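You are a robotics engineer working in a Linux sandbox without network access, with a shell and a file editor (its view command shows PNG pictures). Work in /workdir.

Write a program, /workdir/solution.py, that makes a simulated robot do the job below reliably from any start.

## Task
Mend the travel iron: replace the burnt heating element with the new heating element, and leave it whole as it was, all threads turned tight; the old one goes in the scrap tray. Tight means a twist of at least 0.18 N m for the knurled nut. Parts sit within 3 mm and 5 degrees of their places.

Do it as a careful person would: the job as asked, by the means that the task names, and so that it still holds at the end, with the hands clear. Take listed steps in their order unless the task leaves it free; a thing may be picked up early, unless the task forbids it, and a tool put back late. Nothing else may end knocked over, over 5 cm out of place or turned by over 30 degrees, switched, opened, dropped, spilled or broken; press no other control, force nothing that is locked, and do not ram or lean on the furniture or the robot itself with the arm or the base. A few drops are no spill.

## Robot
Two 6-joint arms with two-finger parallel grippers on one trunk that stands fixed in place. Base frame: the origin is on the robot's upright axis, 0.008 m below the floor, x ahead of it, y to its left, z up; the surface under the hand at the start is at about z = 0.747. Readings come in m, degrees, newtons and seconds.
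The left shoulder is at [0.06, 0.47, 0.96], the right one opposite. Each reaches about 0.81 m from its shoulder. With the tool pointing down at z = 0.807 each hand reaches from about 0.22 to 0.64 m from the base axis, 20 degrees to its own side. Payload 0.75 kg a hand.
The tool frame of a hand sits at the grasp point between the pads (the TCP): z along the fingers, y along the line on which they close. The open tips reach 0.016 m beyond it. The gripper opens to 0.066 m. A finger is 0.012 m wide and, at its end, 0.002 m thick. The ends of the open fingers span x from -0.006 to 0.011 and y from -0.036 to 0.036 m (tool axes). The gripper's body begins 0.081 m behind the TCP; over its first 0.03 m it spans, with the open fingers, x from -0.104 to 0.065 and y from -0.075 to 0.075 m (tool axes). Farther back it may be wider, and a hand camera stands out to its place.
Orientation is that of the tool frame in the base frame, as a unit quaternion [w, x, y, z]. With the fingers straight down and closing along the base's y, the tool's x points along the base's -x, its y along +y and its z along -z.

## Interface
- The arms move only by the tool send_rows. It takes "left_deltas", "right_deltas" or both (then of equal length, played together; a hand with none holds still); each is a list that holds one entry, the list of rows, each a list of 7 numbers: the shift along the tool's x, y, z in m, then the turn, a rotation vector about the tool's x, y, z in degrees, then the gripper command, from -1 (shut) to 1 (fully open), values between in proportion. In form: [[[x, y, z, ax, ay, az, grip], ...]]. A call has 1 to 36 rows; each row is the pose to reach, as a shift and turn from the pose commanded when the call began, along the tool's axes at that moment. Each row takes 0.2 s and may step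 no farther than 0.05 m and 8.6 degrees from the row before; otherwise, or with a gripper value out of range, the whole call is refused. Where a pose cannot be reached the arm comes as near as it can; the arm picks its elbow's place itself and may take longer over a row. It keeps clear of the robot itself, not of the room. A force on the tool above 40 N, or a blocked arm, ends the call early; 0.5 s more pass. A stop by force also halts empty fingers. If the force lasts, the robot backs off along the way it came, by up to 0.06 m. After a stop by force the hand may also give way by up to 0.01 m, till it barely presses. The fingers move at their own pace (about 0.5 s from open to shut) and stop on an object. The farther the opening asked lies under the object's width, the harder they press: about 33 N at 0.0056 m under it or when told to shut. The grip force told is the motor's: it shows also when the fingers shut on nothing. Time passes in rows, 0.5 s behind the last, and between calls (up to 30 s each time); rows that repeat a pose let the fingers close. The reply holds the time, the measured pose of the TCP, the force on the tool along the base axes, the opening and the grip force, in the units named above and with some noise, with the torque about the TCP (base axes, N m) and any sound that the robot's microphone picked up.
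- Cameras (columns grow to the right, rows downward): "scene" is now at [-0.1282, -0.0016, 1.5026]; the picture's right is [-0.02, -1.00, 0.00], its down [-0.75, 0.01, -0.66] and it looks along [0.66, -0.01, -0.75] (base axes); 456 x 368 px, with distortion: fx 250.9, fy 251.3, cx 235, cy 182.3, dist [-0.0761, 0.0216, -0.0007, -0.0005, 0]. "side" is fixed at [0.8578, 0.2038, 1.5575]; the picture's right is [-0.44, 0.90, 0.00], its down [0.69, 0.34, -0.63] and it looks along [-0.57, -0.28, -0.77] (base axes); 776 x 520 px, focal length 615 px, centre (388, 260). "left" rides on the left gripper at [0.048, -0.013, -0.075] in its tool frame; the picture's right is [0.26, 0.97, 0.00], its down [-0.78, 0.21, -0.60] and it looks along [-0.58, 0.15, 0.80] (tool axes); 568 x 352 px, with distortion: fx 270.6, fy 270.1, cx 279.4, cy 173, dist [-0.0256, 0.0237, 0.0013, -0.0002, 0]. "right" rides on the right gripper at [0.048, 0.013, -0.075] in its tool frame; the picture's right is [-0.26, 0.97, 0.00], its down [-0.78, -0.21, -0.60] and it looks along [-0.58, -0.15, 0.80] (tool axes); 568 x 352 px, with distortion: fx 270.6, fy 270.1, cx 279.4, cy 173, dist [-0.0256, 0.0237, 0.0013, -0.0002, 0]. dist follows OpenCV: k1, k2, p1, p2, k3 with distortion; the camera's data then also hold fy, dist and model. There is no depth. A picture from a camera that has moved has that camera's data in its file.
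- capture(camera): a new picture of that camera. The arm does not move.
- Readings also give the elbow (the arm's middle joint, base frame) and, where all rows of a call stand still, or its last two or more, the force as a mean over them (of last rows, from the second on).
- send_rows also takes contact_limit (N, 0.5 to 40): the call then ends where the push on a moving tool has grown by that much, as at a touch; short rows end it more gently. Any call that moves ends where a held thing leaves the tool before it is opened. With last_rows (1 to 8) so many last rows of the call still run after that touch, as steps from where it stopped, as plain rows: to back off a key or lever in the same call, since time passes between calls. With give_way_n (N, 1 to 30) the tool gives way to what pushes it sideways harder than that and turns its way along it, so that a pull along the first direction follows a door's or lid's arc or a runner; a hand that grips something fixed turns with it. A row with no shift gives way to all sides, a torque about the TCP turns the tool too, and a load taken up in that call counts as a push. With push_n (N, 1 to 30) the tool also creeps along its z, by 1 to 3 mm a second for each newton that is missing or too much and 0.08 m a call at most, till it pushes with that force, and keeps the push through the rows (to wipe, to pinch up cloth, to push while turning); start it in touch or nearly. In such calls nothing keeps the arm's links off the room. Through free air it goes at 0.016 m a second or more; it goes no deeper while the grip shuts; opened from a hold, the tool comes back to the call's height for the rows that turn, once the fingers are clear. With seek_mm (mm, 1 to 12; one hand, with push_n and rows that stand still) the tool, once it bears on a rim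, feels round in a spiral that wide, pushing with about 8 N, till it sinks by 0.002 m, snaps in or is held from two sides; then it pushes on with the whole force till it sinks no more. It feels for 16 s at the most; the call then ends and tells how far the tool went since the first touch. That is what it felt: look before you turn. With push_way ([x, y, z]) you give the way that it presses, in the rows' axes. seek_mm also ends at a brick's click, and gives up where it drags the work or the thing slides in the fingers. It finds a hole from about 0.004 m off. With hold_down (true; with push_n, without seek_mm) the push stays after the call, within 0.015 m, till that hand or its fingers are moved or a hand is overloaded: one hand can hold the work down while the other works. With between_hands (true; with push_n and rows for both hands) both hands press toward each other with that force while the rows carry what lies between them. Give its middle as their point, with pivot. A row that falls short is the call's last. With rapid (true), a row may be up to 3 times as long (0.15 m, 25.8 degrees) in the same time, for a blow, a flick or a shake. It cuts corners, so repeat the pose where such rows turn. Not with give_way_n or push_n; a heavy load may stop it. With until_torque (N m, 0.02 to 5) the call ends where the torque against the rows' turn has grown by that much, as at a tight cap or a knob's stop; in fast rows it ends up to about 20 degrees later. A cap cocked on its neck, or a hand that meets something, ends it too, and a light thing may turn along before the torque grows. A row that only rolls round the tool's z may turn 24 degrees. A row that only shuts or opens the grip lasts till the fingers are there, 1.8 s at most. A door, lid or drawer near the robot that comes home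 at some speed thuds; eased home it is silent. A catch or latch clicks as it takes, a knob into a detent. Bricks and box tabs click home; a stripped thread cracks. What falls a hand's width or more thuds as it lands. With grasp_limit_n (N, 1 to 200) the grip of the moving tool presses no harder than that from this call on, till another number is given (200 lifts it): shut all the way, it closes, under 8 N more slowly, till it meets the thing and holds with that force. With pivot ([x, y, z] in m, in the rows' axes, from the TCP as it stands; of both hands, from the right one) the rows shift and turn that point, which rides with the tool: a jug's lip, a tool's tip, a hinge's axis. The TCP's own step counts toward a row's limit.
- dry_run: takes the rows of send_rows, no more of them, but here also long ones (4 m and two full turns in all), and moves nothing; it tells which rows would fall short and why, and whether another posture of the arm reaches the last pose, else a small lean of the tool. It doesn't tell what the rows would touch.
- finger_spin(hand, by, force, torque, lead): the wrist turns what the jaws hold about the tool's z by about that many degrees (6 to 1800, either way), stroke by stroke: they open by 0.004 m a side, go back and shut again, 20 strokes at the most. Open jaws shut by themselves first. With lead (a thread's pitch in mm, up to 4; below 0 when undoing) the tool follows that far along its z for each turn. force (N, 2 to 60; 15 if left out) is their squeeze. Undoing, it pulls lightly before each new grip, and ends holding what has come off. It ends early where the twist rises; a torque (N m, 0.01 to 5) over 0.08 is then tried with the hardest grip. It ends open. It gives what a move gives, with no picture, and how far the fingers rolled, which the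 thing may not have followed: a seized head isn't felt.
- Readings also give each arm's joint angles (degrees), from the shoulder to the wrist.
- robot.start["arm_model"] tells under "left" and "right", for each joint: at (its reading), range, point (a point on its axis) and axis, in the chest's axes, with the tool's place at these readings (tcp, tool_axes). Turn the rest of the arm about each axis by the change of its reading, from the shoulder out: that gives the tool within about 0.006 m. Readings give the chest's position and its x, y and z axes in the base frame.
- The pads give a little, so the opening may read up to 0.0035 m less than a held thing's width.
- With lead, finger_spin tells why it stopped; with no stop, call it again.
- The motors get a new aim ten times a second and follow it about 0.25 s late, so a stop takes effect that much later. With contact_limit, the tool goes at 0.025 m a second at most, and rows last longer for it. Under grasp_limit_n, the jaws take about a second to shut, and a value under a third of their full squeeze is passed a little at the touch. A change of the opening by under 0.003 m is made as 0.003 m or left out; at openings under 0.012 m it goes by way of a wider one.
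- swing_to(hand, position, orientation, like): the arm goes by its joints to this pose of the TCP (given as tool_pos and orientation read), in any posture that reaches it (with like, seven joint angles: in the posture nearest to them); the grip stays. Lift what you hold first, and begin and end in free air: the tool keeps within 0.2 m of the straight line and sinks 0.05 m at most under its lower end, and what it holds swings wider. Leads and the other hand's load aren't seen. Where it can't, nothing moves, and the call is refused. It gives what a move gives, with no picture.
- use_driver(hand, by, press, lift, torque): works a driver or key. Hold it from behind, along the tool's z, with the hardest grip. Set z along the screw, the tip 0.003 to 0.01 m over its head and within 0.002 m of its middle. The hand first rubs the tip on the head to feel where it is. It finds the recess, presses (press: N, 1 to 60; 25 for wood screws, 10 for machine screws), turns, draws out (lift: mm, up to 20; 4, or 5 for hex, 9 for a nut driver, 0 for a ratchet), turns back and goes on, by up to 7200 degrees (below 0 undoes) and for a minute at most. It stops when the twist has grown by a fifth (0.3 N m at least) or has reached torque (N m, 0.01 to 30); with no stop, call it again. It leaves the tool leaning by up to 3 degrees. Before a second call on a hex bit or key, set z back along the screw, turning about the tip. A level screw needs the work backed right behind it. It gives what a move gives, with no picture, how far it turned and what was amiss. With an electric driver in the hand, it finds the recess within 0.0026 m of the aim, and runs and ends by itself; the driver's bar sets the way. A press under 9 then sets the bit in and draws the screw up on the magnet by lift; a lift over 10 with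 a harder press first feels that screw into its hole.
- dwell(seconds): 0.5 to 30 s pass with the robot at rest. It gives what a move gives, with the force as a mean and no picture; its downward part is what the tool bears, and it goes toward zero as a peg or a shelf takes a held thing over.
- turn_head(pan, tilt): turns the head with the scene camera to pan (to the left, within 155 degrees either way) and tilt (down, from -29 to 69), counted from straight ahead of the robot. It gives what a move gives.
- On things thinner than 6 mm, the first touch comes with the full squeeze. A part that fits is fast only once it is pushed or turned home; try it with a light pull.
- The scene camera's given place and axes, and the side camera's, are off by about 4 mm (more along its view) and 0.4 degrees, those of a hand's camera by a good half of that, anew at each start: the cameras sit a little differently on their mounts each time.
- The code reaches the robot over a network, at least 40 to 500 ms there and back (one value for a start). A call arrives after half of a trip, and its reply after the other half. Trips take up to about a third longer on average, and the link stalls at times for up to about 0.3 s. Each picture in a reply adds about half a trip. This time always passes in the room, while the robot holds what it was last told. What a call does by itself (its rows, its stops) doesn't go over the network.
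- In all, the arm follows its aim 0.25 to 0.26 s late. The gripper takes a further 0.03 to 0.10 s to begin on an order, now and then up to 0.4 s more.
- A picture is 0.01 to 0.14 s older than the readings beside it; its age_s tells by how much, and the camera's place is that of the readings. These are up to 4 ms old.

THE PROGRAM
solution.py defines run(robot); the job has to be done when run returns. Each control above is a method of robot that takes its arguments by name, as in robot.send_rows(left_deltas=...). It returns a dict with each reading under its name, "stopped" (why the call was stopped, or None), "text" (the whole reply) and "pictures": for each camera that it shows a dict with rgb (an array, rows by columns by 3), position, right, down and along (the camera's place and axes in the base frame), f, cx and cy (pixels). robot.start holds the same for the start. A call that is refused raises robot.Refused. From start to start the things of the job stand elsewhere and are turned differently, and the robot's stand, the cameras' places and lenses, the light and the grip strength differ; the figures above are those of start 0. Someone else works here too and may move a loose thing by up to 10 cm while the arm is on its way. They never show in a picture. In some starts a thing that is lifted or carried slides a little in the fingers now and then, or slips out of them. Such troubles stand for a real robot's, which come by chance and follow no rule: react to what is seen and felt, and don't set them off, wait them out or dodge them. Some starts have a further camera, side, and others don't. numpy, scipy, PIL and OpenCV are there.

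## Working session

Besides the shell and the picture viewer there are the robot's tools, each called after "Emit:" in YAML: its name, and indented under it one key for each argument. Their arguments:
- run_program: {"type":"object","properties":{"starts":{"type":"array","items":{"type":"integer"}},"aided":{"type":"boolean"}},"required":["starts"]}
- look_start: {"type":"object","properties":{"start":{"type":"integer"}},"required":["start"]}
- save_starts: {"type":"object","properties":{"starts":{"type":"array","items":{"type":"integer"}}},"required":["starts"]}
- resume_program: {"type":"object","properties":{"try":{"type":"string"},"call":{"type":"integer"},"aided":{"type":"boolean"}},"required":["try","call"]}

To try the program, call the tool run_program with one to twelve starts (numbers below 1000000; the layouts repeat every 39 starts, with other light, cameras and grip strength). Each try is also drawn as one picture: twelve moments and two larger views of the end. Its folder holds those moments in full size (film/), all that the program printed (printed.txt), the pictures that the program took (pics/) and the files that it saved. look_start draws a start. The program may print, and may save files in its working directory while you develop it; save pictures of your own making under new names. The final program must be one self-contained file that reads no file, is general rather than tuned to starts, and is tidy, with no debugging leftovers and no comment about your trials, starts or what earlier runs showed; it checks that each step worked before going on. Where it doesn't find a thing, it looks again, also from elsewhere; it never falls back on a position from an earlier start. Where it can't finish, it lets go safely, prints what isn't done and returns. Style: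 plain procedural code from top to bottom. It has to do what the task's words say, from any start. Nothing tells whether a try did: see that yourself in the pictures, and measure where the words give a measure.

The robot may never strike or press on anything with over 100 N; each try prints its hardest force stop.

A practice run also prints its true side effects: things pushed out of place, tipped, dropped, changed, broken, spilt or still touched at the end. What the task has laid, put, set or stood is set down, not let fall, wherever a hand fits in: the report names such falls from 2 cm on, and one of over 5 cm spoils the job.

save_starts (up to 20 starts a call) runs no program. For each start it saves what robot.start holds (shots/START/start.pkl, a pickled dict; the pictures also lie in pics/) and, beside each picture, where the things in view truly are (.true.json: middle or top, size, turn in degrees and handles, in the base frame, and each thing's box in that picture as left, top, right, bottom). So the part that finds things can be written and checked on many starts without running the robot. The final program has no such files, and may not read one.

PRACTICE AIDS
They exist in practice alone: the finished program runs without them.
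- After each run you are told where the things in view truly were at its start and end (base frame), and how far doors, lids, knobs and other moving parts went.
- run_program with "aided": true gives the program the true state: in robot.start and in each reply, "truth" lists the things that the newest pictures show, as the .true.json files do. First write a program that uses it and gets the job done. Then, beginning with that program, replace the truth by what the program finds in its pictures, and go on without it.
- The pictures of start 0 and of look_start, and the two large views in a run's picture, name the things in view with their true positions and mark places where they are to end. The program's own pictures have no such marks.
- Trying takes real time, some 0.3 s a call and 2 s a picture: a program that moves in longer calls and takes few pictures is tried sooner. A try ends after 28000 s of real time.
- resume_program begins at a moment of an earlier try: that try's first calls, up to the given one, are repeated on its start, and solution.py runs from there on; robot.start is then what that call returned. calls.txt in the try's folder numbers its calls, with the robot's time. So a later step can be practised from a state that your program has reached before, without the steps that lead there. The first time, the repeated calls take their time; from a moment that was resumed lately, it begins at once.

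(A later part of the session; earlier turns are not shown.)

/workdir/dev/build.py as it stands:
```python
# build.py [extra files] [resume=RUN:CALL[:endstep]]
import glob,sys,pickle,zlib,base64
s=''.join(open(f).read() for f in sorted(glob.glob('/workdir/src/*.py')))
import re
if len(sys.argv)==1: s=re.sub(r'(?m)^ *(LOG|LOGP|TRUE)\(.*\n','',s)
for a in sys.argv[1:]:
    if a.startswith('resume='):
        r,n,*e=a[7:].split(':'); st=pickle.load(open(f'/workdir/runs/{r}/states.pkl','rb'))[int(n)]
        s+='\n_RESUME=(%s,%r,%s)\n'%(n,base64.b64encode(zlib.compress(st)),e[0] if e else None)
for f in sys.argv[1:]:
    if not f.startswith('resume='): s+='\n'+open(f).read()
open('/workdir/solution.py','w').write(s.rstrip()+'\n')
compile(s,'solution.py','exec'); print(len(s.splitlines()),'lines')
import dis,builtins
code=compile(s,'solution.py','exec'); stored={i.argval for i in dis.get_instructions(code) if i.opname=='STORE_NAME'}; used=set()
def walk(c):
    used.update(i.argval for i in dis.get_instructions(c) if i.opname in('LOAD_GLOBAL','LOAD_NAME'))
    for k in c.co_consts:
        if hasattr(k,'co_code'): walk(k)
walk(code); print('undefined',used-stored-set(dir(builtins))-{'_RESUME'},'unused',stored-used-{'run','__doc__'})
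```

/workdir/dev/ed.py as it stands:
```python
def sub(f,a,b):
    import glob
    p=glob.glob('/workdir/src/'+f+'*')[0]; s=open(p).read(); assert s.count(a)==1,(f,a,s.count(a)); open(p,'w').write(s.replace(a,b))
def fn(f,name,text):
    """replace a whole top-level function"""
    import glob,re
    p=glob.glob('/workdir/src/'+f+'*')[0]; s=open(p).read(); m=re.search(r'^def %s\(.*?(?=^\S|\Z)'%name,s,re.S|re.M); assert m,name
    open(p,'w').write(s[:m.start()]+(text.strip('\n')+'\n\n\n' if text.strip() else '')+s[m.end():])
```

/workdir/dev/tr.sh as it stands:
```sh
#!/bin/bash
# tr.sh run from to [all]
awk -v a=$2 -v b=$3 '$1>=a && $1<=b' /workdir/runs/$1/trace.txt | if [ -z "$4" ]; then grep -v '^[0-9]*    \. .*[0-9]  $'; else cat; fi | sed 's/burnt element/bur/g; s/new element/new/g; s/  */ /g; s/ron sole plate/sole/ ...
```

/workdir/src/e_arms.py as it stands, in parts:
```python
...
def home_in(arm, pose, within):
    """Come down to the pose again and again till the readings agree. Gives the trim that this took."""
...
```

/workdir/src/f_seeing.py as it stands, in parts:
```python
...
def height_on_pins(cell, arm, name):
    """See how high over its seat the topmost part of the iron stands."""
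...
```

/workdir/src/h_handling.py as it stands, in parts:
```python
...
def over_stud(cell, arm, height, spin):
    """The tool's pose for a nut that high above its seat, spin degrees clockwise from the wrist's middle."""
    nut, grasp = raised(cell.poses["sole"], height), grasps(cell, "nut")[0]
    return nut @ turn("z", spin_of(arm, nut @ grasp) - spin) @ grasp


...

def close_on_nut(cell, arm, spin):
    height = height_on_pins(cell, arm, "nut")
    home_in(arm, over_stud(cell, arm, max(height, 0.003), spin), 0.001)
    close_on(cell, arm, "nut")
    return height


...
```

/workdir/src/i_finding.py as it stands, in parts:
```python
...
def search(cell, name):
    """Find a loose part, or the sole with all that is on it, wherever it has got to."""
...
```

```bash
cd /workdir && cat > /tmp/chk.py <<'E'
import numpy as np
# start: sole(x,y,z,yaw) hood nut handle | end: sole, element, hood, nut, handle, burnt, tray
D={
880:([351,-52,772,-174],[351,-52,772],[367,-50,791],[362,-51,815],[346,-55,772,-171],[351,-54,762,-171],[347,-55,772,-171],[362,-52,790],[358,-53,815,-171],[436,120,757],[439,119,751]),
881:([450,25,764,-96],[450,25,764],[452,41,783],[451,37,807],[447,29,764,-98],[448,33,754,-98],[447,28,764,-98],[450,45,783],[449,41,807,-98],[456,258,749],[457,259,743]),
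882:([329,71,767,-131],[329,71,768],[340,83,789],[337,80,813],[322,77,767,-132],[326,81,758,-132],[322,77,768,-133],[333,90,787],[330,87,813,-132],[338,347,752],[341,351,745]),
883:([403,-117,773,-77],[403,-117,773],[399,-100,793],[400,-105,820],[403,-122,773,-76],[402,-117,763,-76],[403,-122,773,-76],[398,-105,793],[399,-110,820,-76],[344,221,757],[345,220,750]),
884:([364,113,757,-158],[364,113,758],[379,119,778],[375,118,801],[361,117,757,-154],[366,119,748,-154],[361,116,758,-154],[376,124,776],[372,122,801,-154],[431,362,742],[434,357,736]),
885:([380,-107,776,-106],[380,-107,776],[385,-91,796],[383,-95,822],[381,-113,776,-107],[382,-108,766,-107],[381,-112,776,-107],[385,-97,796],[384,-101,822,-107],[443,119,760],[445,120,753]),
886:([307,122,772,-114],[307,122,773],[313,137,791],[311,133,815],[310,123,772,-115],[311,126,763,-115],[310,123,773,-115],[316,137,791],[315,133,815,-115],[374,357,759],[375,359,752]),
887:([405,73,771,-71],[405,73,771],[400,90,793],[401,85,818],[397,82,771,-70],[396,86,761,-70],[397,81,771,-70],[391,98,791],[393,94,818,-70],[311,287,754],[315,287,747]),
888:([406,-132,765,-125],[406,-132,765],[416,-117,787],[414,-121,814],[402,-137,765,-126],[405,-132,754,-126],[402,-136,765,-126],[413,-122,786],[410,-126,814,-126],[454,162,748],[455,160,740]),
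889:([322,102,772,-60],[322,102,773],[313,116,793],[316,112,817],[326,103,772,-59],[323,107,763,-59],[326,103,773,-60],[317,117,792],[320,114,817,-59],[269,398,757],[270,401,750]),
890:([489,-77,760,-80],[489,-77,761],[487,-62,780],[487,-66,803],[479,-88,760,-80],[479,-84,751,-80],[479,-88,761,-80],[476,-73,779],[477,-77,803,-80],[435,147,746],[438,149,740]),
891:([413,-16,763,-103],[413,-16,763],[417,1,786],[416,-3,813],[406,-6,763,-103],[407,-1,752,-104],[406,-7,763,-104],[410,12,784],[409,7,813,-103],[390,248,745],[391,250,738])}
def own(s,p):
    a=np.radians(s[3]); d=np.array(p[:3])-s[:3]; return np.array([d[0]*np.cos(a)+d[1]*np.sin(a),-d[0]*np.sin(a)+d[1]*np.cos(a),d[2]])
for k,(s,h,n,g,S,E,H,N,G,B,T) in D.items():
    f=lambda a,b:'%.1f'%np.linalg.norm(a-b)
    print(k,'mm off: element',f(own(S,E),np.array([-5.1,0,-9.75])),'hood',f(own(S,H),own(s,h)),'nut(xy)',f(own(S,N)[:2],own(s,n)[:2]),'nut dz',N[2]-n[2],'handle',f(own(S,G),own(s,g)),'| deg',max(abs(x[3]-S[3]) for x in(E,H,G)),'| scrap',np.subtract(B,T))
E
python3 /tmp/chk.py; cmp solution.py runs/055_start880/solution.py && echo same
```

```text
880 mm off: element 0.3 hood 1.0 nut(xy) 0.2 nut dz -1 handle 1.1 | deg 0 | scrap [-3  1  6]
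881 mm off: element 1.1 hood 1.0 nut(xy) 0.4 nut dz 0 handle 0.6 | deg 0 | scrap [-1 -1  6]
882 mm off: element 1.0 hood 0.0 nut(xy) 1.2 nut dz -2 handle 1.2 | deg 1 | scrap [-3 -4  7]
883 mm off: element 0.3 hood 0.0 nut(xy) 0.7 nut dz 0 handle 0.8 | deg 0 | scrap [-1  1  7]
884 mm off: element 0.9 hood 1.0 nut(xy) 0.5 nut dz -2 handle 0.8 | deg 0 | scrap [-3  5  6]
885 mm off: element 0.6 hood 1.0 nut(xy) 1.3 nut dz 0 handle 0.2 | deg 0 | scrap [-2 -1  7]
886 mm off: element 2.1 hood 0.0 nut(xy) 0.9 nut dz 0 handle 1.2 | deg 0 | scrap [-1 -2  7]
887 mm off: element 1.1 hood 1.0 nut(xy) 1.2 nut dz -2 handle 0.2 | deg 0 | scrap [-4  0  7]
888 mm off: element 1.5 hood 1.0 nut(xy) 0.8 nut dz -1 handle 0.2 | deg 0 | scrap [-1  2  8]
889 mm off: element 0.9 hood 0.0 nut(xy) 0.3 nut dz -1 handle 1.1 | deg 1 | scrap [-1 -3  7]
890 mm off: element 1.5 hood 0.0 nut(xy) 1.0 nut dz -1 handle 0.0 | deg 0 | scrap [-3 -2  6]
891 mm off: element 1.3 hood 1.0 nut(xy) 1.0 nut dz -2 handle 0.0 | deg 1 | scrap [-1 -2  7]
same
```

View /workdir/runs/055_start889/film.png

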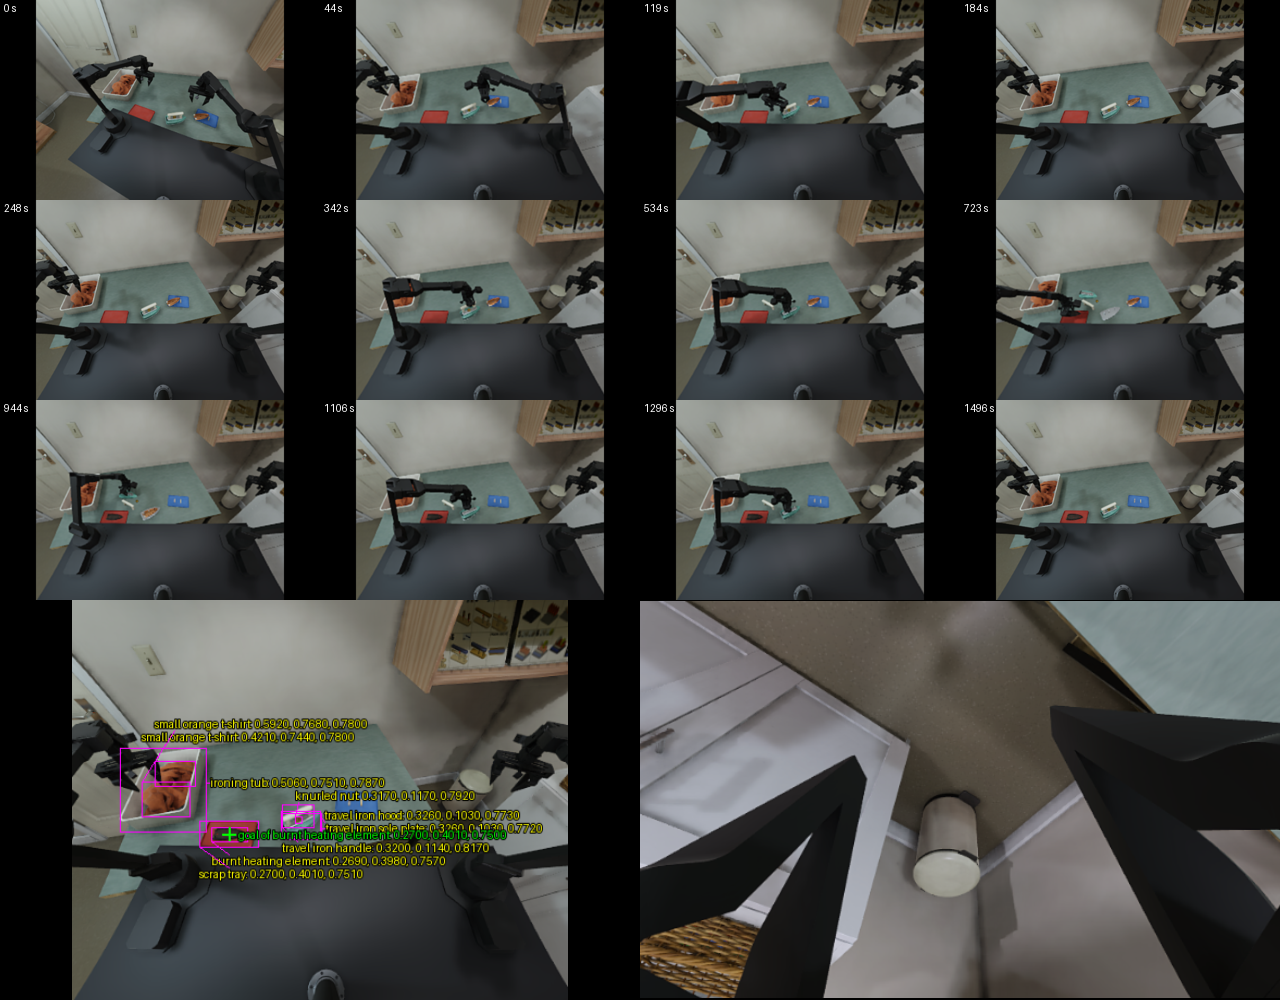

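```bash
cd /workdir
python3 dev/build.py dev/trace.py
```

```text
1805 lines
undefined set() unused set()
```

Emit:
run_program:
  starts: [888,892,893,894,895,896,897,898,899,900,901,927]
  aided: true

```text
start 888: the program ran to its end; ended at 1467 s after 662 calls; force stops 0; side effects: none; picture: runs/056_start888/film.png
truly, at the start (base frame, m): travel iron sole plate middle [0.406, -0.132, 0.765], turned -125.0 degrees; new heating element middle [0.244, -0.299, 0.755], turned 180.0 degrees; travel iron hood middle [0.406, -0.132, 0.765], turned -125.0 degrees; knurled nut middle [0.416, -0.117, 0.787], turned 162.0 degrees; travel iron handle middle [0.414, -0.121, 0.814], turned -125.0 degrees; scrap top [0.454, 0.161, 0.74], turned -146.0 degrees; scrap tray middle [0.454, 0.161, 0.741], turned -146.0 degrees; spares tray middle [0.156, -0.335, 0.741], turned -130.0 degrees
truly, at the end (base frame, m): travel iron sole plate middle [0.402, -0.134, 0.765], turned -126.0 degrees; new heating element middle [0.406, -0.13, 0.754], turned -125.0 degrees; travel iron hood middle [0.402, -0.133, 0.765], turned -126.0 degrees; knurled nut middle [0.413, -0.119, 0.786], turned 158.0 degrees; travel iron handle middle [0.41, -0.123, 0.814], turned -126.0 degrees; burnt heating element middle [0.456, 0.162, 0.748], turned 34.0 degrees; scrap top [0.454, 0.161, 0.74], turned -146.0 degrees; spares tray middle [0.155, -0.335, 0.741], turned -130.0 degrees
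While fitting the new element: stopped in row 8 (right hand): the held thing left the tool; the commanded pose is now the measured one
The nut is tight: 0.40 N m at the wrist.
The iron is mended.

start 892: the program ran to its end; ended at 1314 s after 554 calls; force stops 0; side effects: none; picture: runs/056_start892/film.png
truly, at the start (base frame, m): travel iron sole plate middle [0.335, -0.008, 0.76], turned -149.0 degrees; new heating element middle [0.31, -0.314, 0.754], turned -74.0 degrees; travel iron hood middle [0.335, -0.008, 0.761], turned -149.0 degrees; knurled nut middle [0.349, 0.0, 0.78], turned -68.0 degrees; travel iron handle middle [0.345, -0.002, 0.803], turned -149.0 degrees; scrap top [0.298, 0.208, 0.74], turned -88.0 degrees; scrap tray middle [0.298, 0.208, 0.74], turned -88.0 degrees; spares tray middle [0.288, -0.36, 0.741], turned -91.0 degrees
truly, at the end (base frame, m): travel iron sole plate middle [0.334, -0.016, 0.76], turned -146.0 degrees; new heating element middle [0.338, -0.013, 0.751], turned -146.0 degrees; travel iron hood middle [0.334, -0.015, 0.761], turned -146.0 degrees; knurled nut middle [0.347, -0.007, 0.779], turned -39.0 degrees; travel iron handle middle [0.344, -0.009, 0.803], turned -145.0 degrees; burnt heating element middle [0.298, 0.204, 0.746], turned -88.0 degrees; scrap top [0.298, 0.208, 0.74], turned -88.0 degrees; spares tray middle [0.288, -0.359, 0.741], turned -91.0 degrees; small orange t-shirt middle [0.549, 0.494, 0.769], its own corners (two of the hem, then the upper outer ends) [[0.466, 0.487, 0.74], [0.535, 0.499, 0.739], [0.585, 0.386, 0.739], [0.499, 0.573, 0.739]], the middle of its top edge [0.623, 0.461, 0.743], 20% lying open; ironing tub middle [0.632, 0.475, 0.771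], turned -95.0 degrees
The nut is tight: 0.39 N m at the wrist.
The iron is mended.

start 893: the program ran to its end; ended at 1409 s after 577 calls; force stops 0; side effects: none; picture: runs/056_start893/film.png
truly, at the start (base frame, m): travel iron sole plate middle [0.426, 0.026, 0.775], turned -109.0 degrees; new heating element middle [0.354, -0.173, 0.766], turned -145.0 degrees; travel iron hood middle [0.426, 0.026, 0.776], turned -109.0 degrees; knurled nut middle [0.432, 0.041, 0.795], turned 77.0 degrees; travel iron handle middle [0.43, 0.037, 0.818], turned -109.0 degrees; scrap top [0.373, 0.266, 0.755], turned -64.0 degrees; scrap tray middle [0.373, 0.266, 0.756], turned -64.0 degrees; spares tray middle [0.403, -0.275, 0.756], turned -86.0 degrees; small orange t-shirt middle [0.531, 0.596, 0.784], its own corners (two of the hem, then the upper outer ends) [[0.449, 0.577, 0.755], [0.516, 0.598, 0.754], [0.58, 0.493, 0.753], [0.471, 0.667, 0.753]], the middle of its top edge [0.609, 0.572, 0.757], 20% lying open
truly, at the end (base frame, m): travel iron sole plate middle [0.429, 0.021, 0.775], turned -113.0 degrees; new heating element middle [0.43, 0.024, 0.766], turned -113.0 degrees; travel iron hood middle [0.429, 0.021, 0.775], turned -113.0 degrees; knurled nut middle [0.435, 0.035, 0.794], turned -81.0 degrees; travel iron handle middle [0.433, 0.032, 0.818], turned -113.0 degrees; burnt heating element middle [0.373, 0.263, 0.761], turned -64.0 degrees; scrap top [0.373, 0.266, 0.755], turned -64.0 degrees; small orange t-shirt middle [0.531, 0.596, 0.784], its own corners (two of the hem, then the upper outer ends) [[0.449, 0.577, 0.755], [0.516, 0.598, 0.754], [0.58, 0.493, 0.753], [0.471, 0.667, 0.753]], the middle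 of its top edge [0.609, 0.572, 0.757], 20% lying open; ironing tub middle [0.616, 0.587, 0.787], turned -88.0 degrees; spares tray middle [0.403, -0.275, 0.756], turned -86.0 degrees; scrap tray middle [0.373, 0.266, 0.756], turned -64.0 degrees
The nut is tight: 0.36 N m at the wrist.
The iron is mended.

start 894: the program ran to its end; ended at 1326 s after 640 calls; force stops 0; side effects: none; picture: runs/056_start894/film.png
truly, at the start (base frame, m): travel iron sole plate middle [0.482, 0.089, 0.768], turned -134.0 degrees; new heating element middle [0.398, -0.217, 0.759], turned -84.0 degrees; travel iron hood middle [0.482, 0.089, 0.769], turned -134.0 degrees; knurled nut middle [0.495, 0.102, 0.789], turned -134.0 degrees; travel iron handle middle [0.491, 0.098, 0.817], turned -134.0 degrees; scrap top [0.428, 0.445, 0.744], turned -126.0 degrees; spares tray middle [0.427, -0.188, 0.745], turned -95.0 degrees; scrap tray middle [0.428, 0.445, 0.745], turned -126.0 degrees
truly, at the end (base frame, m): travel iron sole plate middle [0.479, 0.092, 0.768], turned -137.0 degrees; new heating element middle [0.482, 0.095, 0.758], turned -137.0 degrees; travel iron hood middle [0.479, 0.092, 0.769], turned -137.0 degrees; knurled nut middle [0.492, 0.105, 0.789], turned 57.0 degrees; travel iron handle middle [0.489, 0.101, 0.817], turned -137.0 degrees; burnt heating element middle [0.425, 0.446, 0.751], turned -126.0 degrees; scrap top [0.428, 0.445, 0.744], turned -126.0 degrees; scrap tray middle [0.428, 0.445, 0.745], turned -126.0 degrees; small orange t-shirt middle [0.561, 0.723, 0.773], its own corners (two of the hem, then the upper outer ends) [[0.479, 0.705, 0.745], [0.546, 0.726, 0.744], [0.61, 0.62, 0.743], [0.501, 0.795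, 0.743]], the middle of its top edge [0.638, 0.699, 0.747], 20% lying open
The nut is tight: 0.49 N m at the wrist.
The iron is mended.

start 895: the program ran to its end; ended at 1497 s after 760 calls; force stops 0; side effects: none; picture: runs/056_start895/film.png
truly, at the start (base frame, m): travel iron sole plate middle [0.499, -0.074, 0.777], turned -18.0 degrees; new heating element middle [0.532, -0.242, 0.77], turned 64.0 degrees; travel iron hood middle [0.499, -0.074, 0.778], turned -18.0 degrees; knurled nut middle [0.484, -0.069, 0.798], turned 56.0 degrees; travel iron handle middle [0.488, -0.071, 0.822], turned -18.0 degrees; scrap top [0.542, 0.226, 0.756], turned -64.0 degrees; scrap tray middle [0.542, 0.226, 0.757], turned -64.0 degrees; spares tray middle [0.596, -0.273, 0.757], turned -91.0 degrees
truly, at the end (base frame, m): travel iron sole plate middle [0.497, -0.085, 0.777], turned -19.0 degrees; new heating element middle [0.492, -0.083, 0.768], turned -19.0 degrees; travel iron hood middle [0.497, -0.085, 0.778], turned -19.0 degrees; knurled nut middle [0.482, -0.08, 0.797], turned -53.0 degrees; travel iron handle middle [0.486, -0.081, 0.822], turned -19.0 degrees; burnt heating element middle [0.543, 0.225, 0.763], turned 116.0 degrees; scrap top [0.542, 0.226, 0.756], turned -64.0 degrees
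While putting the burnt element in the scrap tray: stopped in row 10 (right hand): the held thing left the tool; the commanded pose is now the measured one
The nut is tight: 0.36 N m at the wrist.
The iron is mended.

start 896: the program ran to its end; ended at 1232 s after 578 calls; force stops 0; side effects: none; picture: runs/056_start896/film.png
truly, at the start (base frame, m): travel iron sole plate middle [0.324, 0.049, 0.767], turned -129.0 degrees; new heating element middle [0.26, -0.186, 0.756], turned -101.0 degrees; travel iron hood middle [0.324, 0.049, 0.768], turned -129.0 degrees; knurled nut middle [0.335, 0.063, 0.789], turned 85.0 degrees; travel iron handle middle [0.332, 0.059, 0.816], turned -129.0 degrees; scrap top [0.472, 0.273, 0.743], turned -91.0 degrees; scrap tray middle [0.472, 0.273, 0.744], turned -91.0 degrees; spares tray middle [0.317, -0.243, 0.745], turned -101.0 degrees
truly, at the end (base frame, m): travel iron sole plate middle [0.325, 0.049, 0.767], turned -129.0 degrees; new heating element middle [0.328, 0.053, 0.757], turned -128.0 degrees; travel iron hood middle [0.325, 0.049, 0.768], turned -129.0 degrees; knurled nut middle [0.336, 0.063, 0.788], turned -156.0 degrees; travel iron handle middle [0.333, 0.06, 0.816], turned -129.0 degrees; burnt heating element middle [0.468, 0.273, 0.75], turned -91.0 degrees; scrap top [0.472, 0.273, 0.743], turned -91.0 degrees; spares tray middle [0.317, -0.243, 0.745], turned -101.0 degrees
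The nut is tight: 0.39 N m at the wrist.
The iron is mended.

start 897: the program ran to its end; ended at 1214 s after 621 calls; force stops 0; side effects: none; picture: runs/056_start897/film.png
truly, at the start (base frame, m): travel iron sole plate middle [0.387, -0.016, 0.775], turned -101.0 degrees; new heating element middle [0.364, -0.343, 0.768], turned -93.0 degrees; travel iron hood middle [0.387, -0.016, 0.775], turned -101.0 degrees; knurled nut middle [0.39, 0.0, 0.795], turned -8.0 degrees; travel iron handle middle [0.389, -0.004, 0.819], turned -101.0 degrees; scrap top [0.525, 0.181, 0.754], turned -100.0 degrees; scrap tray middle [0.525, 0.181, 0.754], turned -100.0 degrees; spares tray middle [0.395, -0.367, 0.755], turned -103.0 degrees
truly, at the end (base frame, m): travel iron sole plate middle [0.394, -0.014, 0.775], turned -102.0 degrees; new heating element middle [0.395, -0.009, 0.765], turned -102.0 degrees; travel iron hood middle [0.393, -0.014, 0.775], turned -102.0 degrees; knurled nut middle [0.397, 0.002, 0.794], turned -110.0 degrees; travel iron handle middle [0.396, -0.002, 0.819], turned -102.0 degrees; burnt heating element middle [0.521, 0.179, 0.76], turned -100.0 degrees; scrap top [0.525, 0.18, 0.754], turned -100.0 degrees; spares tray middle [0.395, -0.367, 0.755], turned -103.0 degrees
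The nut is tight: 0.41 N m at the wrist.
The iron is mended.

start 898: the program ran to its end; ended at 1394 s after 697 calls; force stops 0; side effects: none; picture: runs/056_start898/film.png
truly, at the start (base frame, m): travel iron sole plate middle [0.457, 0.053, 0.761], turned -68.0 degrees; new heating element middle [0.402, -0.23, 0.752], turned -47.0 degrees; travel iron hood middle [0.457, 0.053, 0.762], turned -68.0 degrees; knurled nut middle [0.451, 0.069, 0.783], turned -68.0 degrees; travel iron handle middle [0.452, 0.065, 0.811], turned -68.0 degrees; scrap top [0.443, 0.299, 0.737], turned -127.0 degrees; spares tray middle [0.319, -0.277, 0.738], turned -103.0 degrees; scrap tray middle [0.443, 0.299, 0.737], turned -127.0 degrees
truly, at the end (base frame, m): travel iron sole plate middle [0.458, 0.051, 0.761], turned -68.0 degrees; new heating element middle [0.456, 0.056, 0.751], turned -67.0 degrees; travel iron hood middle [0.458, 0.05, 0.762], turned -68.0 degrees; knurled nut middle [0.451, 0.068, 0.783], turned 141.0 degrees; travel iron handle middle [0.453, 0.064, 0.811], turned -67.0 degrees; burnt heating element middle [0.443, 0.301, 0.744], turned 52.0 degrees; scrap top [0.443, 0.299, 0.737], turned -127.0 degrees; spares tray middle [0.319, -0.277, 0.738], turned -103.0 degrees; scrap tray middle [0.443, 0.299, 0.737], turned -127.0 degrees
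While undoing the nut: stopped in row 27 (left hand): the held thing left the tool; the commanded pose is now the measured one
The nut is tight: 0.42 N m at the wrist.
The iron is mended.

start 899: the program ran to its end; ended at 1333 s after 622 calls; force stops 0; side effects: none; picture: runs/056_start899/film.png
truly, at the start (base frame, m): travel iron sole plate middle [0.467, 0.034, 0.77], turned -61.0 degrees; new heating element middle [0.419, -0.206, 0.762], turned 27.0 degrees; travel iron hood middle [0.467, 0.034, 0.77], turned -61.0 degrees; knurled nut middle [0.458, 0.049, 0.79], turned 24.0 degrees; travel iron handle middle [0.461, 0.045, 0.815], turned -61.0 degrees; scrap top [0.463, 0.337, 0.748], turned -73.0 degrees; spares tray middle [0.347, -0.208, 0.749], turned -62.0 degrees; scrap tray middle [0.463, 0.337, 0.748], turned -73.0 degrees
truly, at the end (base frame, m): travel iron sole plate middle [0.466, 0.043, 0.77], turned -60.0 degrees; new heating element middle [0.463, 0.047, 0.76], turned -60.0 degrees; travel iron hood middle [0.466, 0.043, 0.77], turned -61.0 degrees; knurled nut middle [0.458, 0.058, 0.789], turned 58.0 degrees; travel iron handle middle [0.46, 0.054, 0.815], turned -60.0 degrees; burnt heating element middle [0.461, 0.335, 0.754], turned -73.0 degrees; scrap top [0.464, 0.337, 0.748], turned -73.0 degrees; small orange t-shirt middle [0.577, 0.653, 0.777], its own corners (two of the hem, then the upper outer ends) [[0.494, 0.639, 0.748], [0.563, 0.656, 0.747], [0.621, 0.548, 0.747], [0.52, 0.727, 0.747]], the middle of its top edge [0.653, 0.626, 0.751], 20% lying open; scrap tray middle [0.464, 0.337, 0.748], turned -73.0 degrees; ironing tub middle [0.661, 0.64, 0.779], turned -90.0 degrees
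The nut is tight: 0.38 N m at the wrist.
The iron is mended.

start 900: the program ran to its end; ended at 1342 s after 696 calls; force stops 1, the hardest at 41 N; side effects: none; picture: runs/056_start900/film.png
truly, at the start (base frame, m): travel iron sole plate middle [0.526, 0.108, 0.775], turned -40.0 degrees; new heating element middle [0.473, -0.187, 0.765], turned 107.0 degrees; travel iron hood middle [0.526, 0.108, 0.776], turned -40.0 degrees; knurled nut middle [0.513, 0.119, 0.796], turned -111.0 degrees; travel iron handle middle [0.517, 0.116, 0.819], turned -40.0 degrees; scrap top [0.325, 0.255, 0.755], turned -78.0 degrees; spares tray middle [0.43, -0.191, 0.756], turned -82.0 degrees; scrap tray middle [0.325, 0.255, 0.755], turned -78.0 degrees
truly, at the end (base frame, m): travel iron sole plate middle [0.519, 0.121, 0.775], turned -70.0 degrees; new heating element middle [0.517, 0.126, 0.766], turned -71.0 degrees; travel iron hood middle [0.519, 0.121, 0.776], turned -69.0 degrees; knurled nut middle [0.513, 0.136, 0.794], turned -92.0 degrees; travel iron handle middle [0.515, 0.132, 0.819], turned -70.0 degrees; burnt heating element middle [0.323, 0.255, 0.761], turned -78.0 degrees; scrap top [0.325, 0.255, 0.755], turned -78.0 degrees; small orange t-shirt middle [0.518, 0.67, 0.784], its own corners (two of the hem, then the upper outer ends) [[0.438, 0.647, 0.755], [0.504, 0.672, 0.754], [0.574, 0.571, 0.754], [0.454, 0.738, 0.754]], the middle of its top edge [0.597, 0.651, 0.758], 20% lying open; ironing tub middle [0.603, 0.667, 0.789], turned -84.0 degrees; scrap tray middle [0.325, 0.255, 0.755], turned -78.0 degrees
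While turning the nut tight: the fingers missed the nut
The nut is tight: 0.38 N m at the wrist.
The iron is mended.

start 901: the program ran to its end; ended at 1367 s after 674 calls; force stops 0; side effects: none; picture: runs/056_start901/film.png
truly, at the start (base frame, m): travel iron sole plate middle [0.501, -0.196, 0.774], turned -16.0 degrees; new heating element middle [0.41, -0.344, 0.764], turned 5.0 degrees; travel iron hood middle [0.501, -0.196, 0.775], turned -16.0 degrees; knurled nut middle [0.485, -0.192, 0.795], turned 109.0 degrees; travel iron handle middle [0.489, -0.193, 0.82], turned -16.0 degrees; scrap top [0.495, 0.039, 0.752], turned -68.0 degrees; spares tray middle [0.335, -0.435, 0.753], turned -93.0 degrees; scrap tray middle [0.495, 0.039, 0.753], turned -68.0 degrees
truly, at the end (base frame, m): travel iron sole plate middle [0.502, -0.198, 0.774], turned -16.0 degrees; new heating element middle [0.497, -0.197, 0.765], turned -16.0 degrees; travel iron hood middle [0.502, -0.198, 0.775], turned -16.0 degrees; knurled nut middle [0.485, -0.193, 0.794], turned -62.0 degrees; travel iron handle middle [0.49, -0.195, 0.82], turned -16.0 degrees; burnt heating element middle [0.493, 0.039, 0.759], turned -68.0 degrees; scrap top [0.495, 0.039, 0.752], turned -68.0 degrees; spares tray middle [0.335, -0.435, 0.753], turned -93.0 degrees
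While putting the burnt element in the scrap tray: the burnt element is not where it was
The nut is tight: 0.39 N m at the wrist.
The iron is mended.

start 927: the program ran to its end; ended at 1330 s after 628 calls; force stops 0; side effects: none; picture: runs/056_start927/film.png
truly, at the start (base frame, m): travel iron sole plate middle [0.406, -0.132, 0.765], turned -125.0 degrees; new heating element middle [0.244, -0.299, 0.755], turned 180.0 degrees; travel iron hood middle [0.406, -0.132, 0.765], turned -125.0 degrees; knurled nut middle [0.416, -0.117, 0.787], turned 162.0 degrees; travel iron handle middle [0.413, -0.121, 0.814], turned -125.0 degrees; scrap top [0.455, 0.16, 0.74], turned -146.0 degrees; scrap tray middle [0.455, 0.16, 0.741], turned -146.0 degrees; spares tray middle [0.156, -0.335, 0.741], turned -130.0 degrees
truly, at the end (base frame, m): travel iron sole plate middle [0.409, -0.135, 0.765], turned -125.0 degrees; new heating element middle [0.412, -0.131, 0.754], turned -125.0 degrees; travel iron hood middle [0.41, -0.135, 0.765], turned -125.0 degrees; knurled nut middle [0.419, -0.12, 0.786], turned -86.0 degrees; travel iron handle middle [0.416, -0.124, 0.814], turned -125.0 degrees; burnt heating element middle [0.455, 0.162, 0.748], turned 33.0 degrees; scrap top [0.455, 0.16, 0.74], turned -146.0 degrees; spares tray middle [0.156, -0.335, 0.741], turned -130.0 degrees
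While fitting the new element: the right arm can't get to [ 0.4 -0.1  0.8]
The nut is tight: 0.34 N m at the wrist.
The iron is mended.
```

```bash
cd /workdir && f=runs/056_start900/trace.txt; grep "true avel iron hood" $f | awk '{printf "%s:%s ", $1, $9}'; echo; grep "STEP\|TROUBLE" $f | cut -c1-70 | tail -6; n=$(grep TROUBLE $f | head -1 | cut -d' ' -f1); bash dev/tr.sh 056_start900 $((n-32)) $((n+2)) all | cut -c1-200 | tail -62
```

```text
152:-39.0 163:-39.0 174:-40.0 185:-40.0 196:-40.0 214:-39.0 226:-39.0 362:-80.0 366:-80.0 375:-80.0 399:-38.0 403:-38.0 412:-38.0 436:-38.0 438:-38.0 445:-38.0 458:-38.0 468:-38.0 478:-38.0 489:-38.0 501:-38.0 511:-38.0 523:-38.0 524:-38.0 525:-38.0 526:-38.0 527:-38.0 528:-38.0 529:-38.0 530:-38.0 531:-38.0 532:-38.0 533:-38.0 534:-38.0 535:-38.0 536:-38.0 537:-38.0 538:-38.0 539:-38.0 540:-38.0 541:-38.0 542:-38.0 543:-38.0 544:-38.0 554:-38.0 572:-37.0 573:-37.0 574:-37.0 575:-37.0 576:-37.0 577:-37.0 578:-37.0 579:-37.0 580:-37.0 581:-37.0 582:-37.0 583:-37.0 584:-37.0 585:-37.0 586:-37.0 587:-37.0 588:-37.0 589:-37.0 590:-37.0 591:-37.0 592:-37.0 593:-37.0 603:-37.0 629:-69.0 639:-69.0 649:-69.0 650:-69.0 651:-69.0 652:-69.0 653:-69.0 685:-70.0 687:-69.0 694:-69.0 
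375 STEP 8 put_on hood
412 STEP 9 put_on nut
445 STEP 10 tighten nut
611 TROUBLE the fingers missed the nut
618 STEP 10 tighten nut
660 STEP 11 put_on handle
583 true avel iron hood [0.526, 0.119, 0.776] -37.0 0 [0.76, 0.792]
583 true knurled nut [0.513, 0.129, 0.796] -31.0 0 [0.79, 0.802]
584 . l t1143 [514.1 135.7 804.7] q5 127.5 F [-0.6, 0.5, 11.3] Mz 0.04 op22.4 32.5 
584 true avel iron hood [0.526, 0.119, 0.776] -37.0 0 [0.76, 0.792]
584 true knurled nut [0.513, 0.129, 0.796] -32.0 0 [0.79, 0.802]
585 . l t1144 [514.3 135.7 804.7] q5 125.5 F [8.0, -5.7, 14.4] Mz 0.05 op22.4 33.4 
585 true avel iron hood [0.526, 0.119, 0.776] -37.0 0 [0.76, 0.792]
585 true knurled nut [0.513, 0.129, 0.796] -34.0 0 [0.79, 0.802]
586 . l t1145 [514.4 135.7 804.7] q5 123.6 F [7.3, -5.2, 13.5] Mz 0.07 op22.4 33.1 
586 true avel iron hood [0.526, 0.119, 0.776] -37.0 0 [0.76, 0.792]
586 true knurled nut [0.513, 0.129, 0.796] -36.0 0 [0.79, 0.802]
587 . l t1146 [514.6 135.7 804.4] q5 121.4 F [8.7, -5.2, 14.2] Mz 0.02 op22.4 33.0 
587 true avel iron hood [0.526, 0.119, 0.776] -37.0 0 [0.76, 0.792]
587 true knurled nut [0.513, 0.129, 0.796] -38.0 0 [0.79, 0.802]
588 . l t1148 [514.7 135.7 804.5] q5 119.9 F [-4.7, 5.0, 12.1] Mz 0.09 op22.4 32.5 
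588 true avel iron hood [0.526, 0.119, 0.776] -37.0 0 [0.76, 0.792]
588 true knurled nut [0.513, 0.129, 0.796] -39.0 0 [0.79, 0.802]
589 . l t1149 [514.8 135.7 804.4] q5 117.8 F [-4.6, 4.1, 11.9] Mz 0.11 op22.4 32.8 
589 true avel iron hood [0.526, 0.119, 0.776] -37.0 0 [0.76, 0.792]
589 true knurled nut [0.513, 0.129, 0.796] -41.0 0 [0.79, 0.802]
590 . l t1150 [514.9 135.7 804.4] q5 115.8 F [-4.0, 3.5, 11.9] Mz 0.08 op22.4 33.1 
590 true avel iron hood [0.526, 0.119, 0.776] -37.0 0 [0.76, 0.792]
590 true knurled nut [0.513, 0.129, 0.796] -43.0 0 [0.79, 0.802]
591 . l t1151 [515.1 135.8 804.4] q5 113.4 F [7.6, -5.4, 14.1] Mz 0.06 op22.4 33.6 
591 true avel iron hood [0.526, 0.119, 0.776] -37.0 0 [0.76, 0.792]
591 true knurled nut [0.513, 0.129, 0.796] -45.0 0 [0.79, 0.802]
592 . l t1152 [515.2 136. 804.5] q5 111.4 F [8.9, -6.4, 14.0] Mz 0.05 op22.1 32.8 
592 true avel iron hood [0.526, 0.119, 0.776] -37.0 0 [0.76, 0.792]
592 true knurled nut [0.513, 0.129, 0.796] -46.0 0 [0.79, 0.802]
593 . l t1154 [515.2 136. 804.5] q5 109.5 F [-4.1, 3.6, 11.7] Mz 0.1 op22.1 33.3 
593 true avel iron hood [0.526, 0.119, 0.776] -37.0 0 [0.76, 0.792]
593 true knurled nut [0.513, 0.129, 0.796] -48.0 0 [0.79, 0.802]
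594 . l t1155 [515.3 135.9 804.4] q5 109.4 F [-2.6, 1.5, 6.7] Mz -0.01 op22.1 33.1 
595 . l t1156 [514.8 135.5 804.6] q5 109.1 F [-3.0, 3.0, 2.5] Mz 0.03 op43.2 0.0 
596 . l t1157 [514.6 135.5 826.3] q5 108.9 F [4.2, -3.0, -4.9] Mz 0.02 op43.2 0.1 
597 . swing l t1158 [514.9 135.2 826.8] q5 108.9 F [-0.3, 1.2, -5.3] Mz 0.02 op43.2 0.0 
598 . l t1159 [516.1 134.8 829.7] q5 151.9 F [-2.4, 1.8, -4.2] Mz 0.0 op43.2 0.1 
599 fit 76 sole+new+hood+nut 0.65 [ 1.7 -1.4 0.1 -0. -0. -0.1] tilt0.3 ERR [ 3.5 -6.5 3.7] -1 t0
599 fit 76 nut 0.64 [ 0. 0.2 -0. -0. 0. 0. ] tilt0.3 ERR [ 3.9 -6.4 4. ] 10 t0
599 on pins nut 2.4711055981420094
600 . l t1161 [515.4 133.3 806.4] q5 152.7 F [1.2, -1.4, 2.4] Mz -0.02 op43.2 0.1 
600 home_in miss [-0.1 0.6 -0.2 0.2 0. -0.2] trim [0. 0. 0. 0. 0. 0.] q [ 36.1 56.5 46.9 1. 79. 152.8]
601 . l t1163 [515.4 133.3 806.2] q5 152.7 F [3.0, -1.9, 4.4] Mz -0.01 op21.8 33.1 
602 . l t1164 [515.5 133.4 806.1] q5 152.6 F [9.9, -7.3, 11.6] Mz -0.05 op21.8 33.1 
603 . l t1172 [515.3 131.4 805. ] q5 -147.0 F [-3.6, 3.3, 8.5] Mz 0.05 op21.5 33.0 
603 true avel iron hood [0.529, 0.117, 0.776] -37.0 0 [0.76, 0.792]
603 true knurled nut [0.516, 0.127, 0.795] 17.0 0 [0.789, 0.801]
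604 . l t1173 [515.3 131.4 804.9] q5 -147.0 F [11.1, -6.9, 7.4] Mz 0.0 op21.5 33.0 
605 . l t1174 [513. 129.1 804.8] q5 -147.2 F [-3.8, 2.3, 1.2] Mz 0.02 op43.6 0.0 
606 . l t1176 [515.1 127.9 826.1] q5 -147.2 F [11.3, -8.9, -3.3] Mz -0.03 op43.6 0.1 
607 . swing l t1176 [514. 128.8 828.1] q5 -147.3 F [17.0, -12.7, -2.5] Mz -0.01 op43.6 0.0 
608 . l t1180 [513.9 129.8 829.1] q5 152.4 F [9.0, -6.2, -3.5] Mz -0.04 op43.6 0.1 
609 fit 77 sole+new+hood+nut 0.63 [ 1.2 0.5 -0.1 0. 0. 0.4] tilt0.2 ERR [ 4.7 -6. 3.6] -1 t0
609 fit 77 nut 0.59 [-0.4 -0.4 -1.2 0. 0. -0. ] tilt0.2 ERR [ 3.6 -6.5 3.8] -55 t0
609 on pins nut 1.316931770441232
610 . l t1182 [516.3 135.1 804.5] q5 152.8 F [2.8, -1.8, 3.0] Mz -0.01 op43.6 0.1 
610 home_in miss [ 0. -0.7 1.6 -0.1 -0. -0.1] trim [0. 0. 0. 0. 0. 0.] q [ 36. 56.9 46.7 0.8 79.2 152.7]
611 . l t1184 [515.8 134.9 802.9] q5 152.1 F [-9.5, 6.8, 1.3] Mz -0.15 op30.0 32.9 
611 TROUBLE the fingers missed the nut
611 recover 
612 . l t1185 [515.5 134.9 802.9] q5 152.7 F [-8.5, 6.1, 1.1] Mz -0.02 op49.8 0.0 
613 . l t1187 [516.9 134.7 860.6] q5 152.5 F [2.6, -2.1, -5.6] Mz 0.03 op49.8 0.1 
```

```bash
cd /workdir && f=runs/056_start927/trace.txt; n=$(grep TROUBLE $f | head -1 | cut -d' ' -f1); bash dev/tr.sh 056_start927 $((n-12)) $((n+8)) all | cut -c1-200 | tail -36
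```

```text
348 . r t776 [ 251.9 -300.1 766.5] q5 26.7 F [1.6, -0.7, 3.0] Mz 0.04 op66.0 0.1 
349 . r t777 [ 251.5 -300.1 765.1] q5 26.7 F [-0.8, 0.2, 3.7] Mz 0.06 op66.0 0.0 
350 . r t778 [ 251.3 -299.4 763.5] q5 26.1 F [1.6, 0.0, 3.2] Mz 0.05 op66.0 0.2 
351 . r t780 [ 251.5 -298.9 762.2] q5 25.6 F [1.4, 1.7, 4.6] Mz 0.08 op66.0 0.0 
352 . r t781 [ 251.4 -298.9 761.9] q5 25.9 F [0.3, -0.1, 9.3] Mz 0.01 op59.2 32.1 
352 lift right new
353 . r t784 [ 250.7 -300.7 789.4] q5 27.2 F [-0.9, 0.3, -10.0] Mz -0.14 op59.2 31.5 
354 fit 50 new 0.44 [ 3. 0.1 -0.6 -0.4 -0.4 -1.9] tilt1.7 ERR [6.9 3.5 4.5] -1 t5
354 fit 50 new 0.68 [ 0.2 0.1 -1.5 0.5 -5.8 -0.2] tilt4.5 ERR [4.1 3.6 3.6] 1 t5
355 . r t789 [ 413.5 -128. 827.5] q5 -11.8 F [-5.8, -7.1, 0.3] Mz -0.01 op59.2 32.1 
356 . swing r t790 [ 413.3 -128.1 827.1] q5 -11.9 F [-4.6, -5.7, 0.0] Mz 0.01 op59.2 31.7 
357 fit 51 new 0.30 [ 0.6 0.1 -0.2 0.4 0.5 2.1] tilt0.5 ERR [3.5 3.2 7.3] 2 t18
357 fit 51 new 0.69 [-0.3 -0.7 -2.7 14.8 -9.9 0.1] tilt17.6 ERR [2.5 2.4 4.8] 0 t18
358 . r t793 [ 409.5 -129.6 812.8] q5 -12.5 F [-9.4, -10.3, 1.2] Mz -0.04 op59.2 31.7 
359 . r t795 [ 411.1 -128.9 816. ] q5 -12.6 F [0.6, -0.9, 0.6] Mz -0.05 op59.2 32.0 
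360 . r t798 [ 409.3 -129.4 814.7] q5 -12.6 F [-1.8, -2.1, 1.0] Mz -0.06 op59.2 31.8 
360 TROUBLE the right arm can't get to [ 0.4 -0.1 0.8]
360 recover 
360 park right
360 set_down right 
361 . swing r t799 [ 410. -128.7 817.6] q5 -12.6 F [-9.4, -10.2, -0.2] Mz 0.05 op59.2 31.1 
362 . r t805 [ 554.3 -240.4 845.6] q5 -73.8 F [11.7, 8.7, -5.4] Mz -0.15 op59.2 32.3 
363 . r t808 [ 561.3 -246.8 772.1] q5 -72.2 F [-10.6, -7.3, 1.6] Mz -0.2 op59.2 31.9 
364 . swing r t808 [ 561.3 -246.8 772.1] q5 -72.2 F [-10.6, -7.9, 2.0] Mz -0.2 op59.2 32.1 
365 fit 52 new 0.69 [-0. 0. 0. -0. -0. -0.] tilt0.4 ERR [4.4 2.7 4.8] -0 t1
365 fit 52 new 0.69 [-0.1 0.1 0. -0.1 -0.1 -0. ] tilt0.3 ERR [4.4 2.8 4.8] -0 t1
366 . r t811 [ 562. -246.7 752.9] q5 -70.9 F [-10.4, -7.3, 5.1] Mz -0.21 op59.2 32.0 
367 . r t812 [ 562.8 -246.1 752.6] q5 -71.0 F [-11.7, -7.1, 8.5] Mz -0.18 op59.2 31.6 
368 . r t814 [ 564.9 -245.1 752.7] q5 -71.3 F [-11.9, -6.7, 12.0] Mz -0.06 op59.2 31.8 
```

```bash
cd /workdir && bash dev/tr.sh 056_start900 611 619 all | cut -c1-150 | head -14; grep "passed its" runs/056_start900/trace.txt | cut -c1-150; cat > dev/t_nutgrip.py <<'E'
import re,glob,numpy as np,sys
R=[]
for f in sorted(sum((glob.glob('runs/%s*/trace.txt'%p) for p in sys.argv[1:]),[])):
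    L=open(f).read().splitlines(); h=None
    num=lambda s:[float(x) for x in re.search(r'\[([^\]]*)\]',s).group(1).split()]
    for i,l in enumerate(L):
        if 'on pins nut' in l: h=float(l.split()[-1]); hi=i
        elif 'home_in miss' in l and h is not None and i-hi<14 and '. send' in L[i+1]:
            m=num(l)[2]; z0=num(L[i-1])[2]; z1=num(L[i+1])[2]; op=float(re.search(r'op([\d.]+)',L[i+1]).group(1))
            T=np.nan
            if any('CASE wring' in x for x in L[i:i+5]):
                t=[]
                for x in L[i+3:i+90]:
                    if 'swing' in x: break
                    if ' Mz ' in x: t.append(float(re.search(r'Mz (\S+)',x).group(1)))
                T=np.convolve(t,[.5,.5]).max()
            R.append((f[5:17],int(l.split()[0]),h,m,z0-z1,op,T)); h=None
A=np.array([r[2:] for r in R]); low=A[:,1]+A[:,2]
print(len(A),'grips; below aim mm pct 0.1,1,10,50,90,99,99.9:',np.percentile(low,[.1,1,10,50,90,99,99.9]).round(1))
for i in np.argsort(-low)[:8]: print(R[i][:2],A[i].round(1))
w=A[:,4]>0.17
for a,b in((-9,-1),(-1,-.3),(-.3,.3),(.3,1),(1,9)):
    k=w&(low>a)&(low<=b); print(a,b,k.sum(),np.percentile(A[k,4],[0,10,50]).round(2) if k.any() else '')
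E
python3 dev/t_nutgrip.py 046 048 050 054 056
```

```text
611 . l t1184 [515.8 134.9 802.9] q5 152.1 F [-9.5, 6.8, 1.3] Mz -0.15 op30.0 32.9 
611 TROUBLE the fingers missed the nut
611 recover 
612 . l t1185 [515.5 134.9 802.9] q5 152.7 F [-8.5, 6.1, 1.1] Mz -0.02 op49.8 0.0 
613 . l t1187 [516.9 134.7 860.6] q5 152.5 F [2.6, -2.1, -5.6] Mz 0.03 op49.8 0.1 
614 . l t1188 [517. 135.2 861.1] q5 152.4 F [4.6, -2.9, -5.0] Mz -0.02 op66.0 0.1 
614 search sole
615 . l t1194 [429.1 158.4 965.7] q5 22.6 F [10.4, -9.3, -0.6] Mz 0.02 op66.0 0.1 
616 . l t1197 [418. 160.6 977.9] q5 6.8 F [10.7, -9.3, -0.5] Mz -0.02 op66.0 0.0 
617 . swing l t1198 [418. 160.6 977.9] q5 6.8 F [10.2, -8.3, 1.2] Mz 0.0 op66.0 0.1 
618 candidate 0.57 0.71 [521.4 116.2 777.6]
618 candidate 0.57 0.71 [521.4 116.2 777.5]
618 candidate 0.34 0.55 [501.5 151.9 790.9]
618 candidate 0.28 0.52 [551.8 77.1 742.8]
328    . send_ r t724 [320.7   8.2 762.9] q5 -56.8 F [-1.0, 1.7, 4.6] Mz -0.15 op64.7 0.0 STOP stopped in row 1 (right hand): the force on the tool pa
962 grips; below aim mm pct 0.1,1,10,50,90,99,99.9: [-1.7 -1.3 -0.7  0.2  1.3  2.4  3.2]
('050_start856', 618) [ 4.   1.5  1.7 23.6  nan]
('056_start900', 610) [ 1.3  1.6  1.6 30.   nan]
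('048_start837', 211) [ 4.4 -1.   4.1 23.8  nan]
('056_start900', 181) [ 4.5  1.7  1.2 23.1  nan]
('056_start897', 499) [ 2.5  1.2  1.7 23.4  nan]
('056_start895', 549) [ 4.8  0.4  2.4 23.6  nan]
('050_start856', 193) [ 3.5  1.2  1.5 23.9  nan]
('054_start876', 230) [ 4.4  1.4  1.2 23.9  nan]
-9 -1 5 [0.38 0.39 0.4 ]
-1 -0.3 11 [0.34 0.34 0.38]
-0.3 0.3 15 [0.26 0.35 0.43]
0.3 1 14 [0.36 0.38 0.43]
1 9 12 [0.18 0.2  0.37]
```

```bash
cd /workdir && python3 - <<'E'
import sys; sys.path.insert(0,'dev')
from ed import *
sub('h','''def close_on_nut(cell, arm, spin):
    height = height_on_pins(cell, arm, "nut")
    home_in(arm, over_stud(cell, arm, max(height, 0.003), spin), 0.001)
''','''def close_on_nut(cell, arm, spin):
    """Grip the nut with the fingertips well above the hood. Gives the nut's height."""
    height = height_on_pins(cell, arm, "nut")
    home_in(arm, over_stud(cell, arm, max(height, 0.0045), spin), 0.001)
''')
E
python3 dev/build.py dev/trace.py
```

```text
1806 lines
undefined set() unused set()
```

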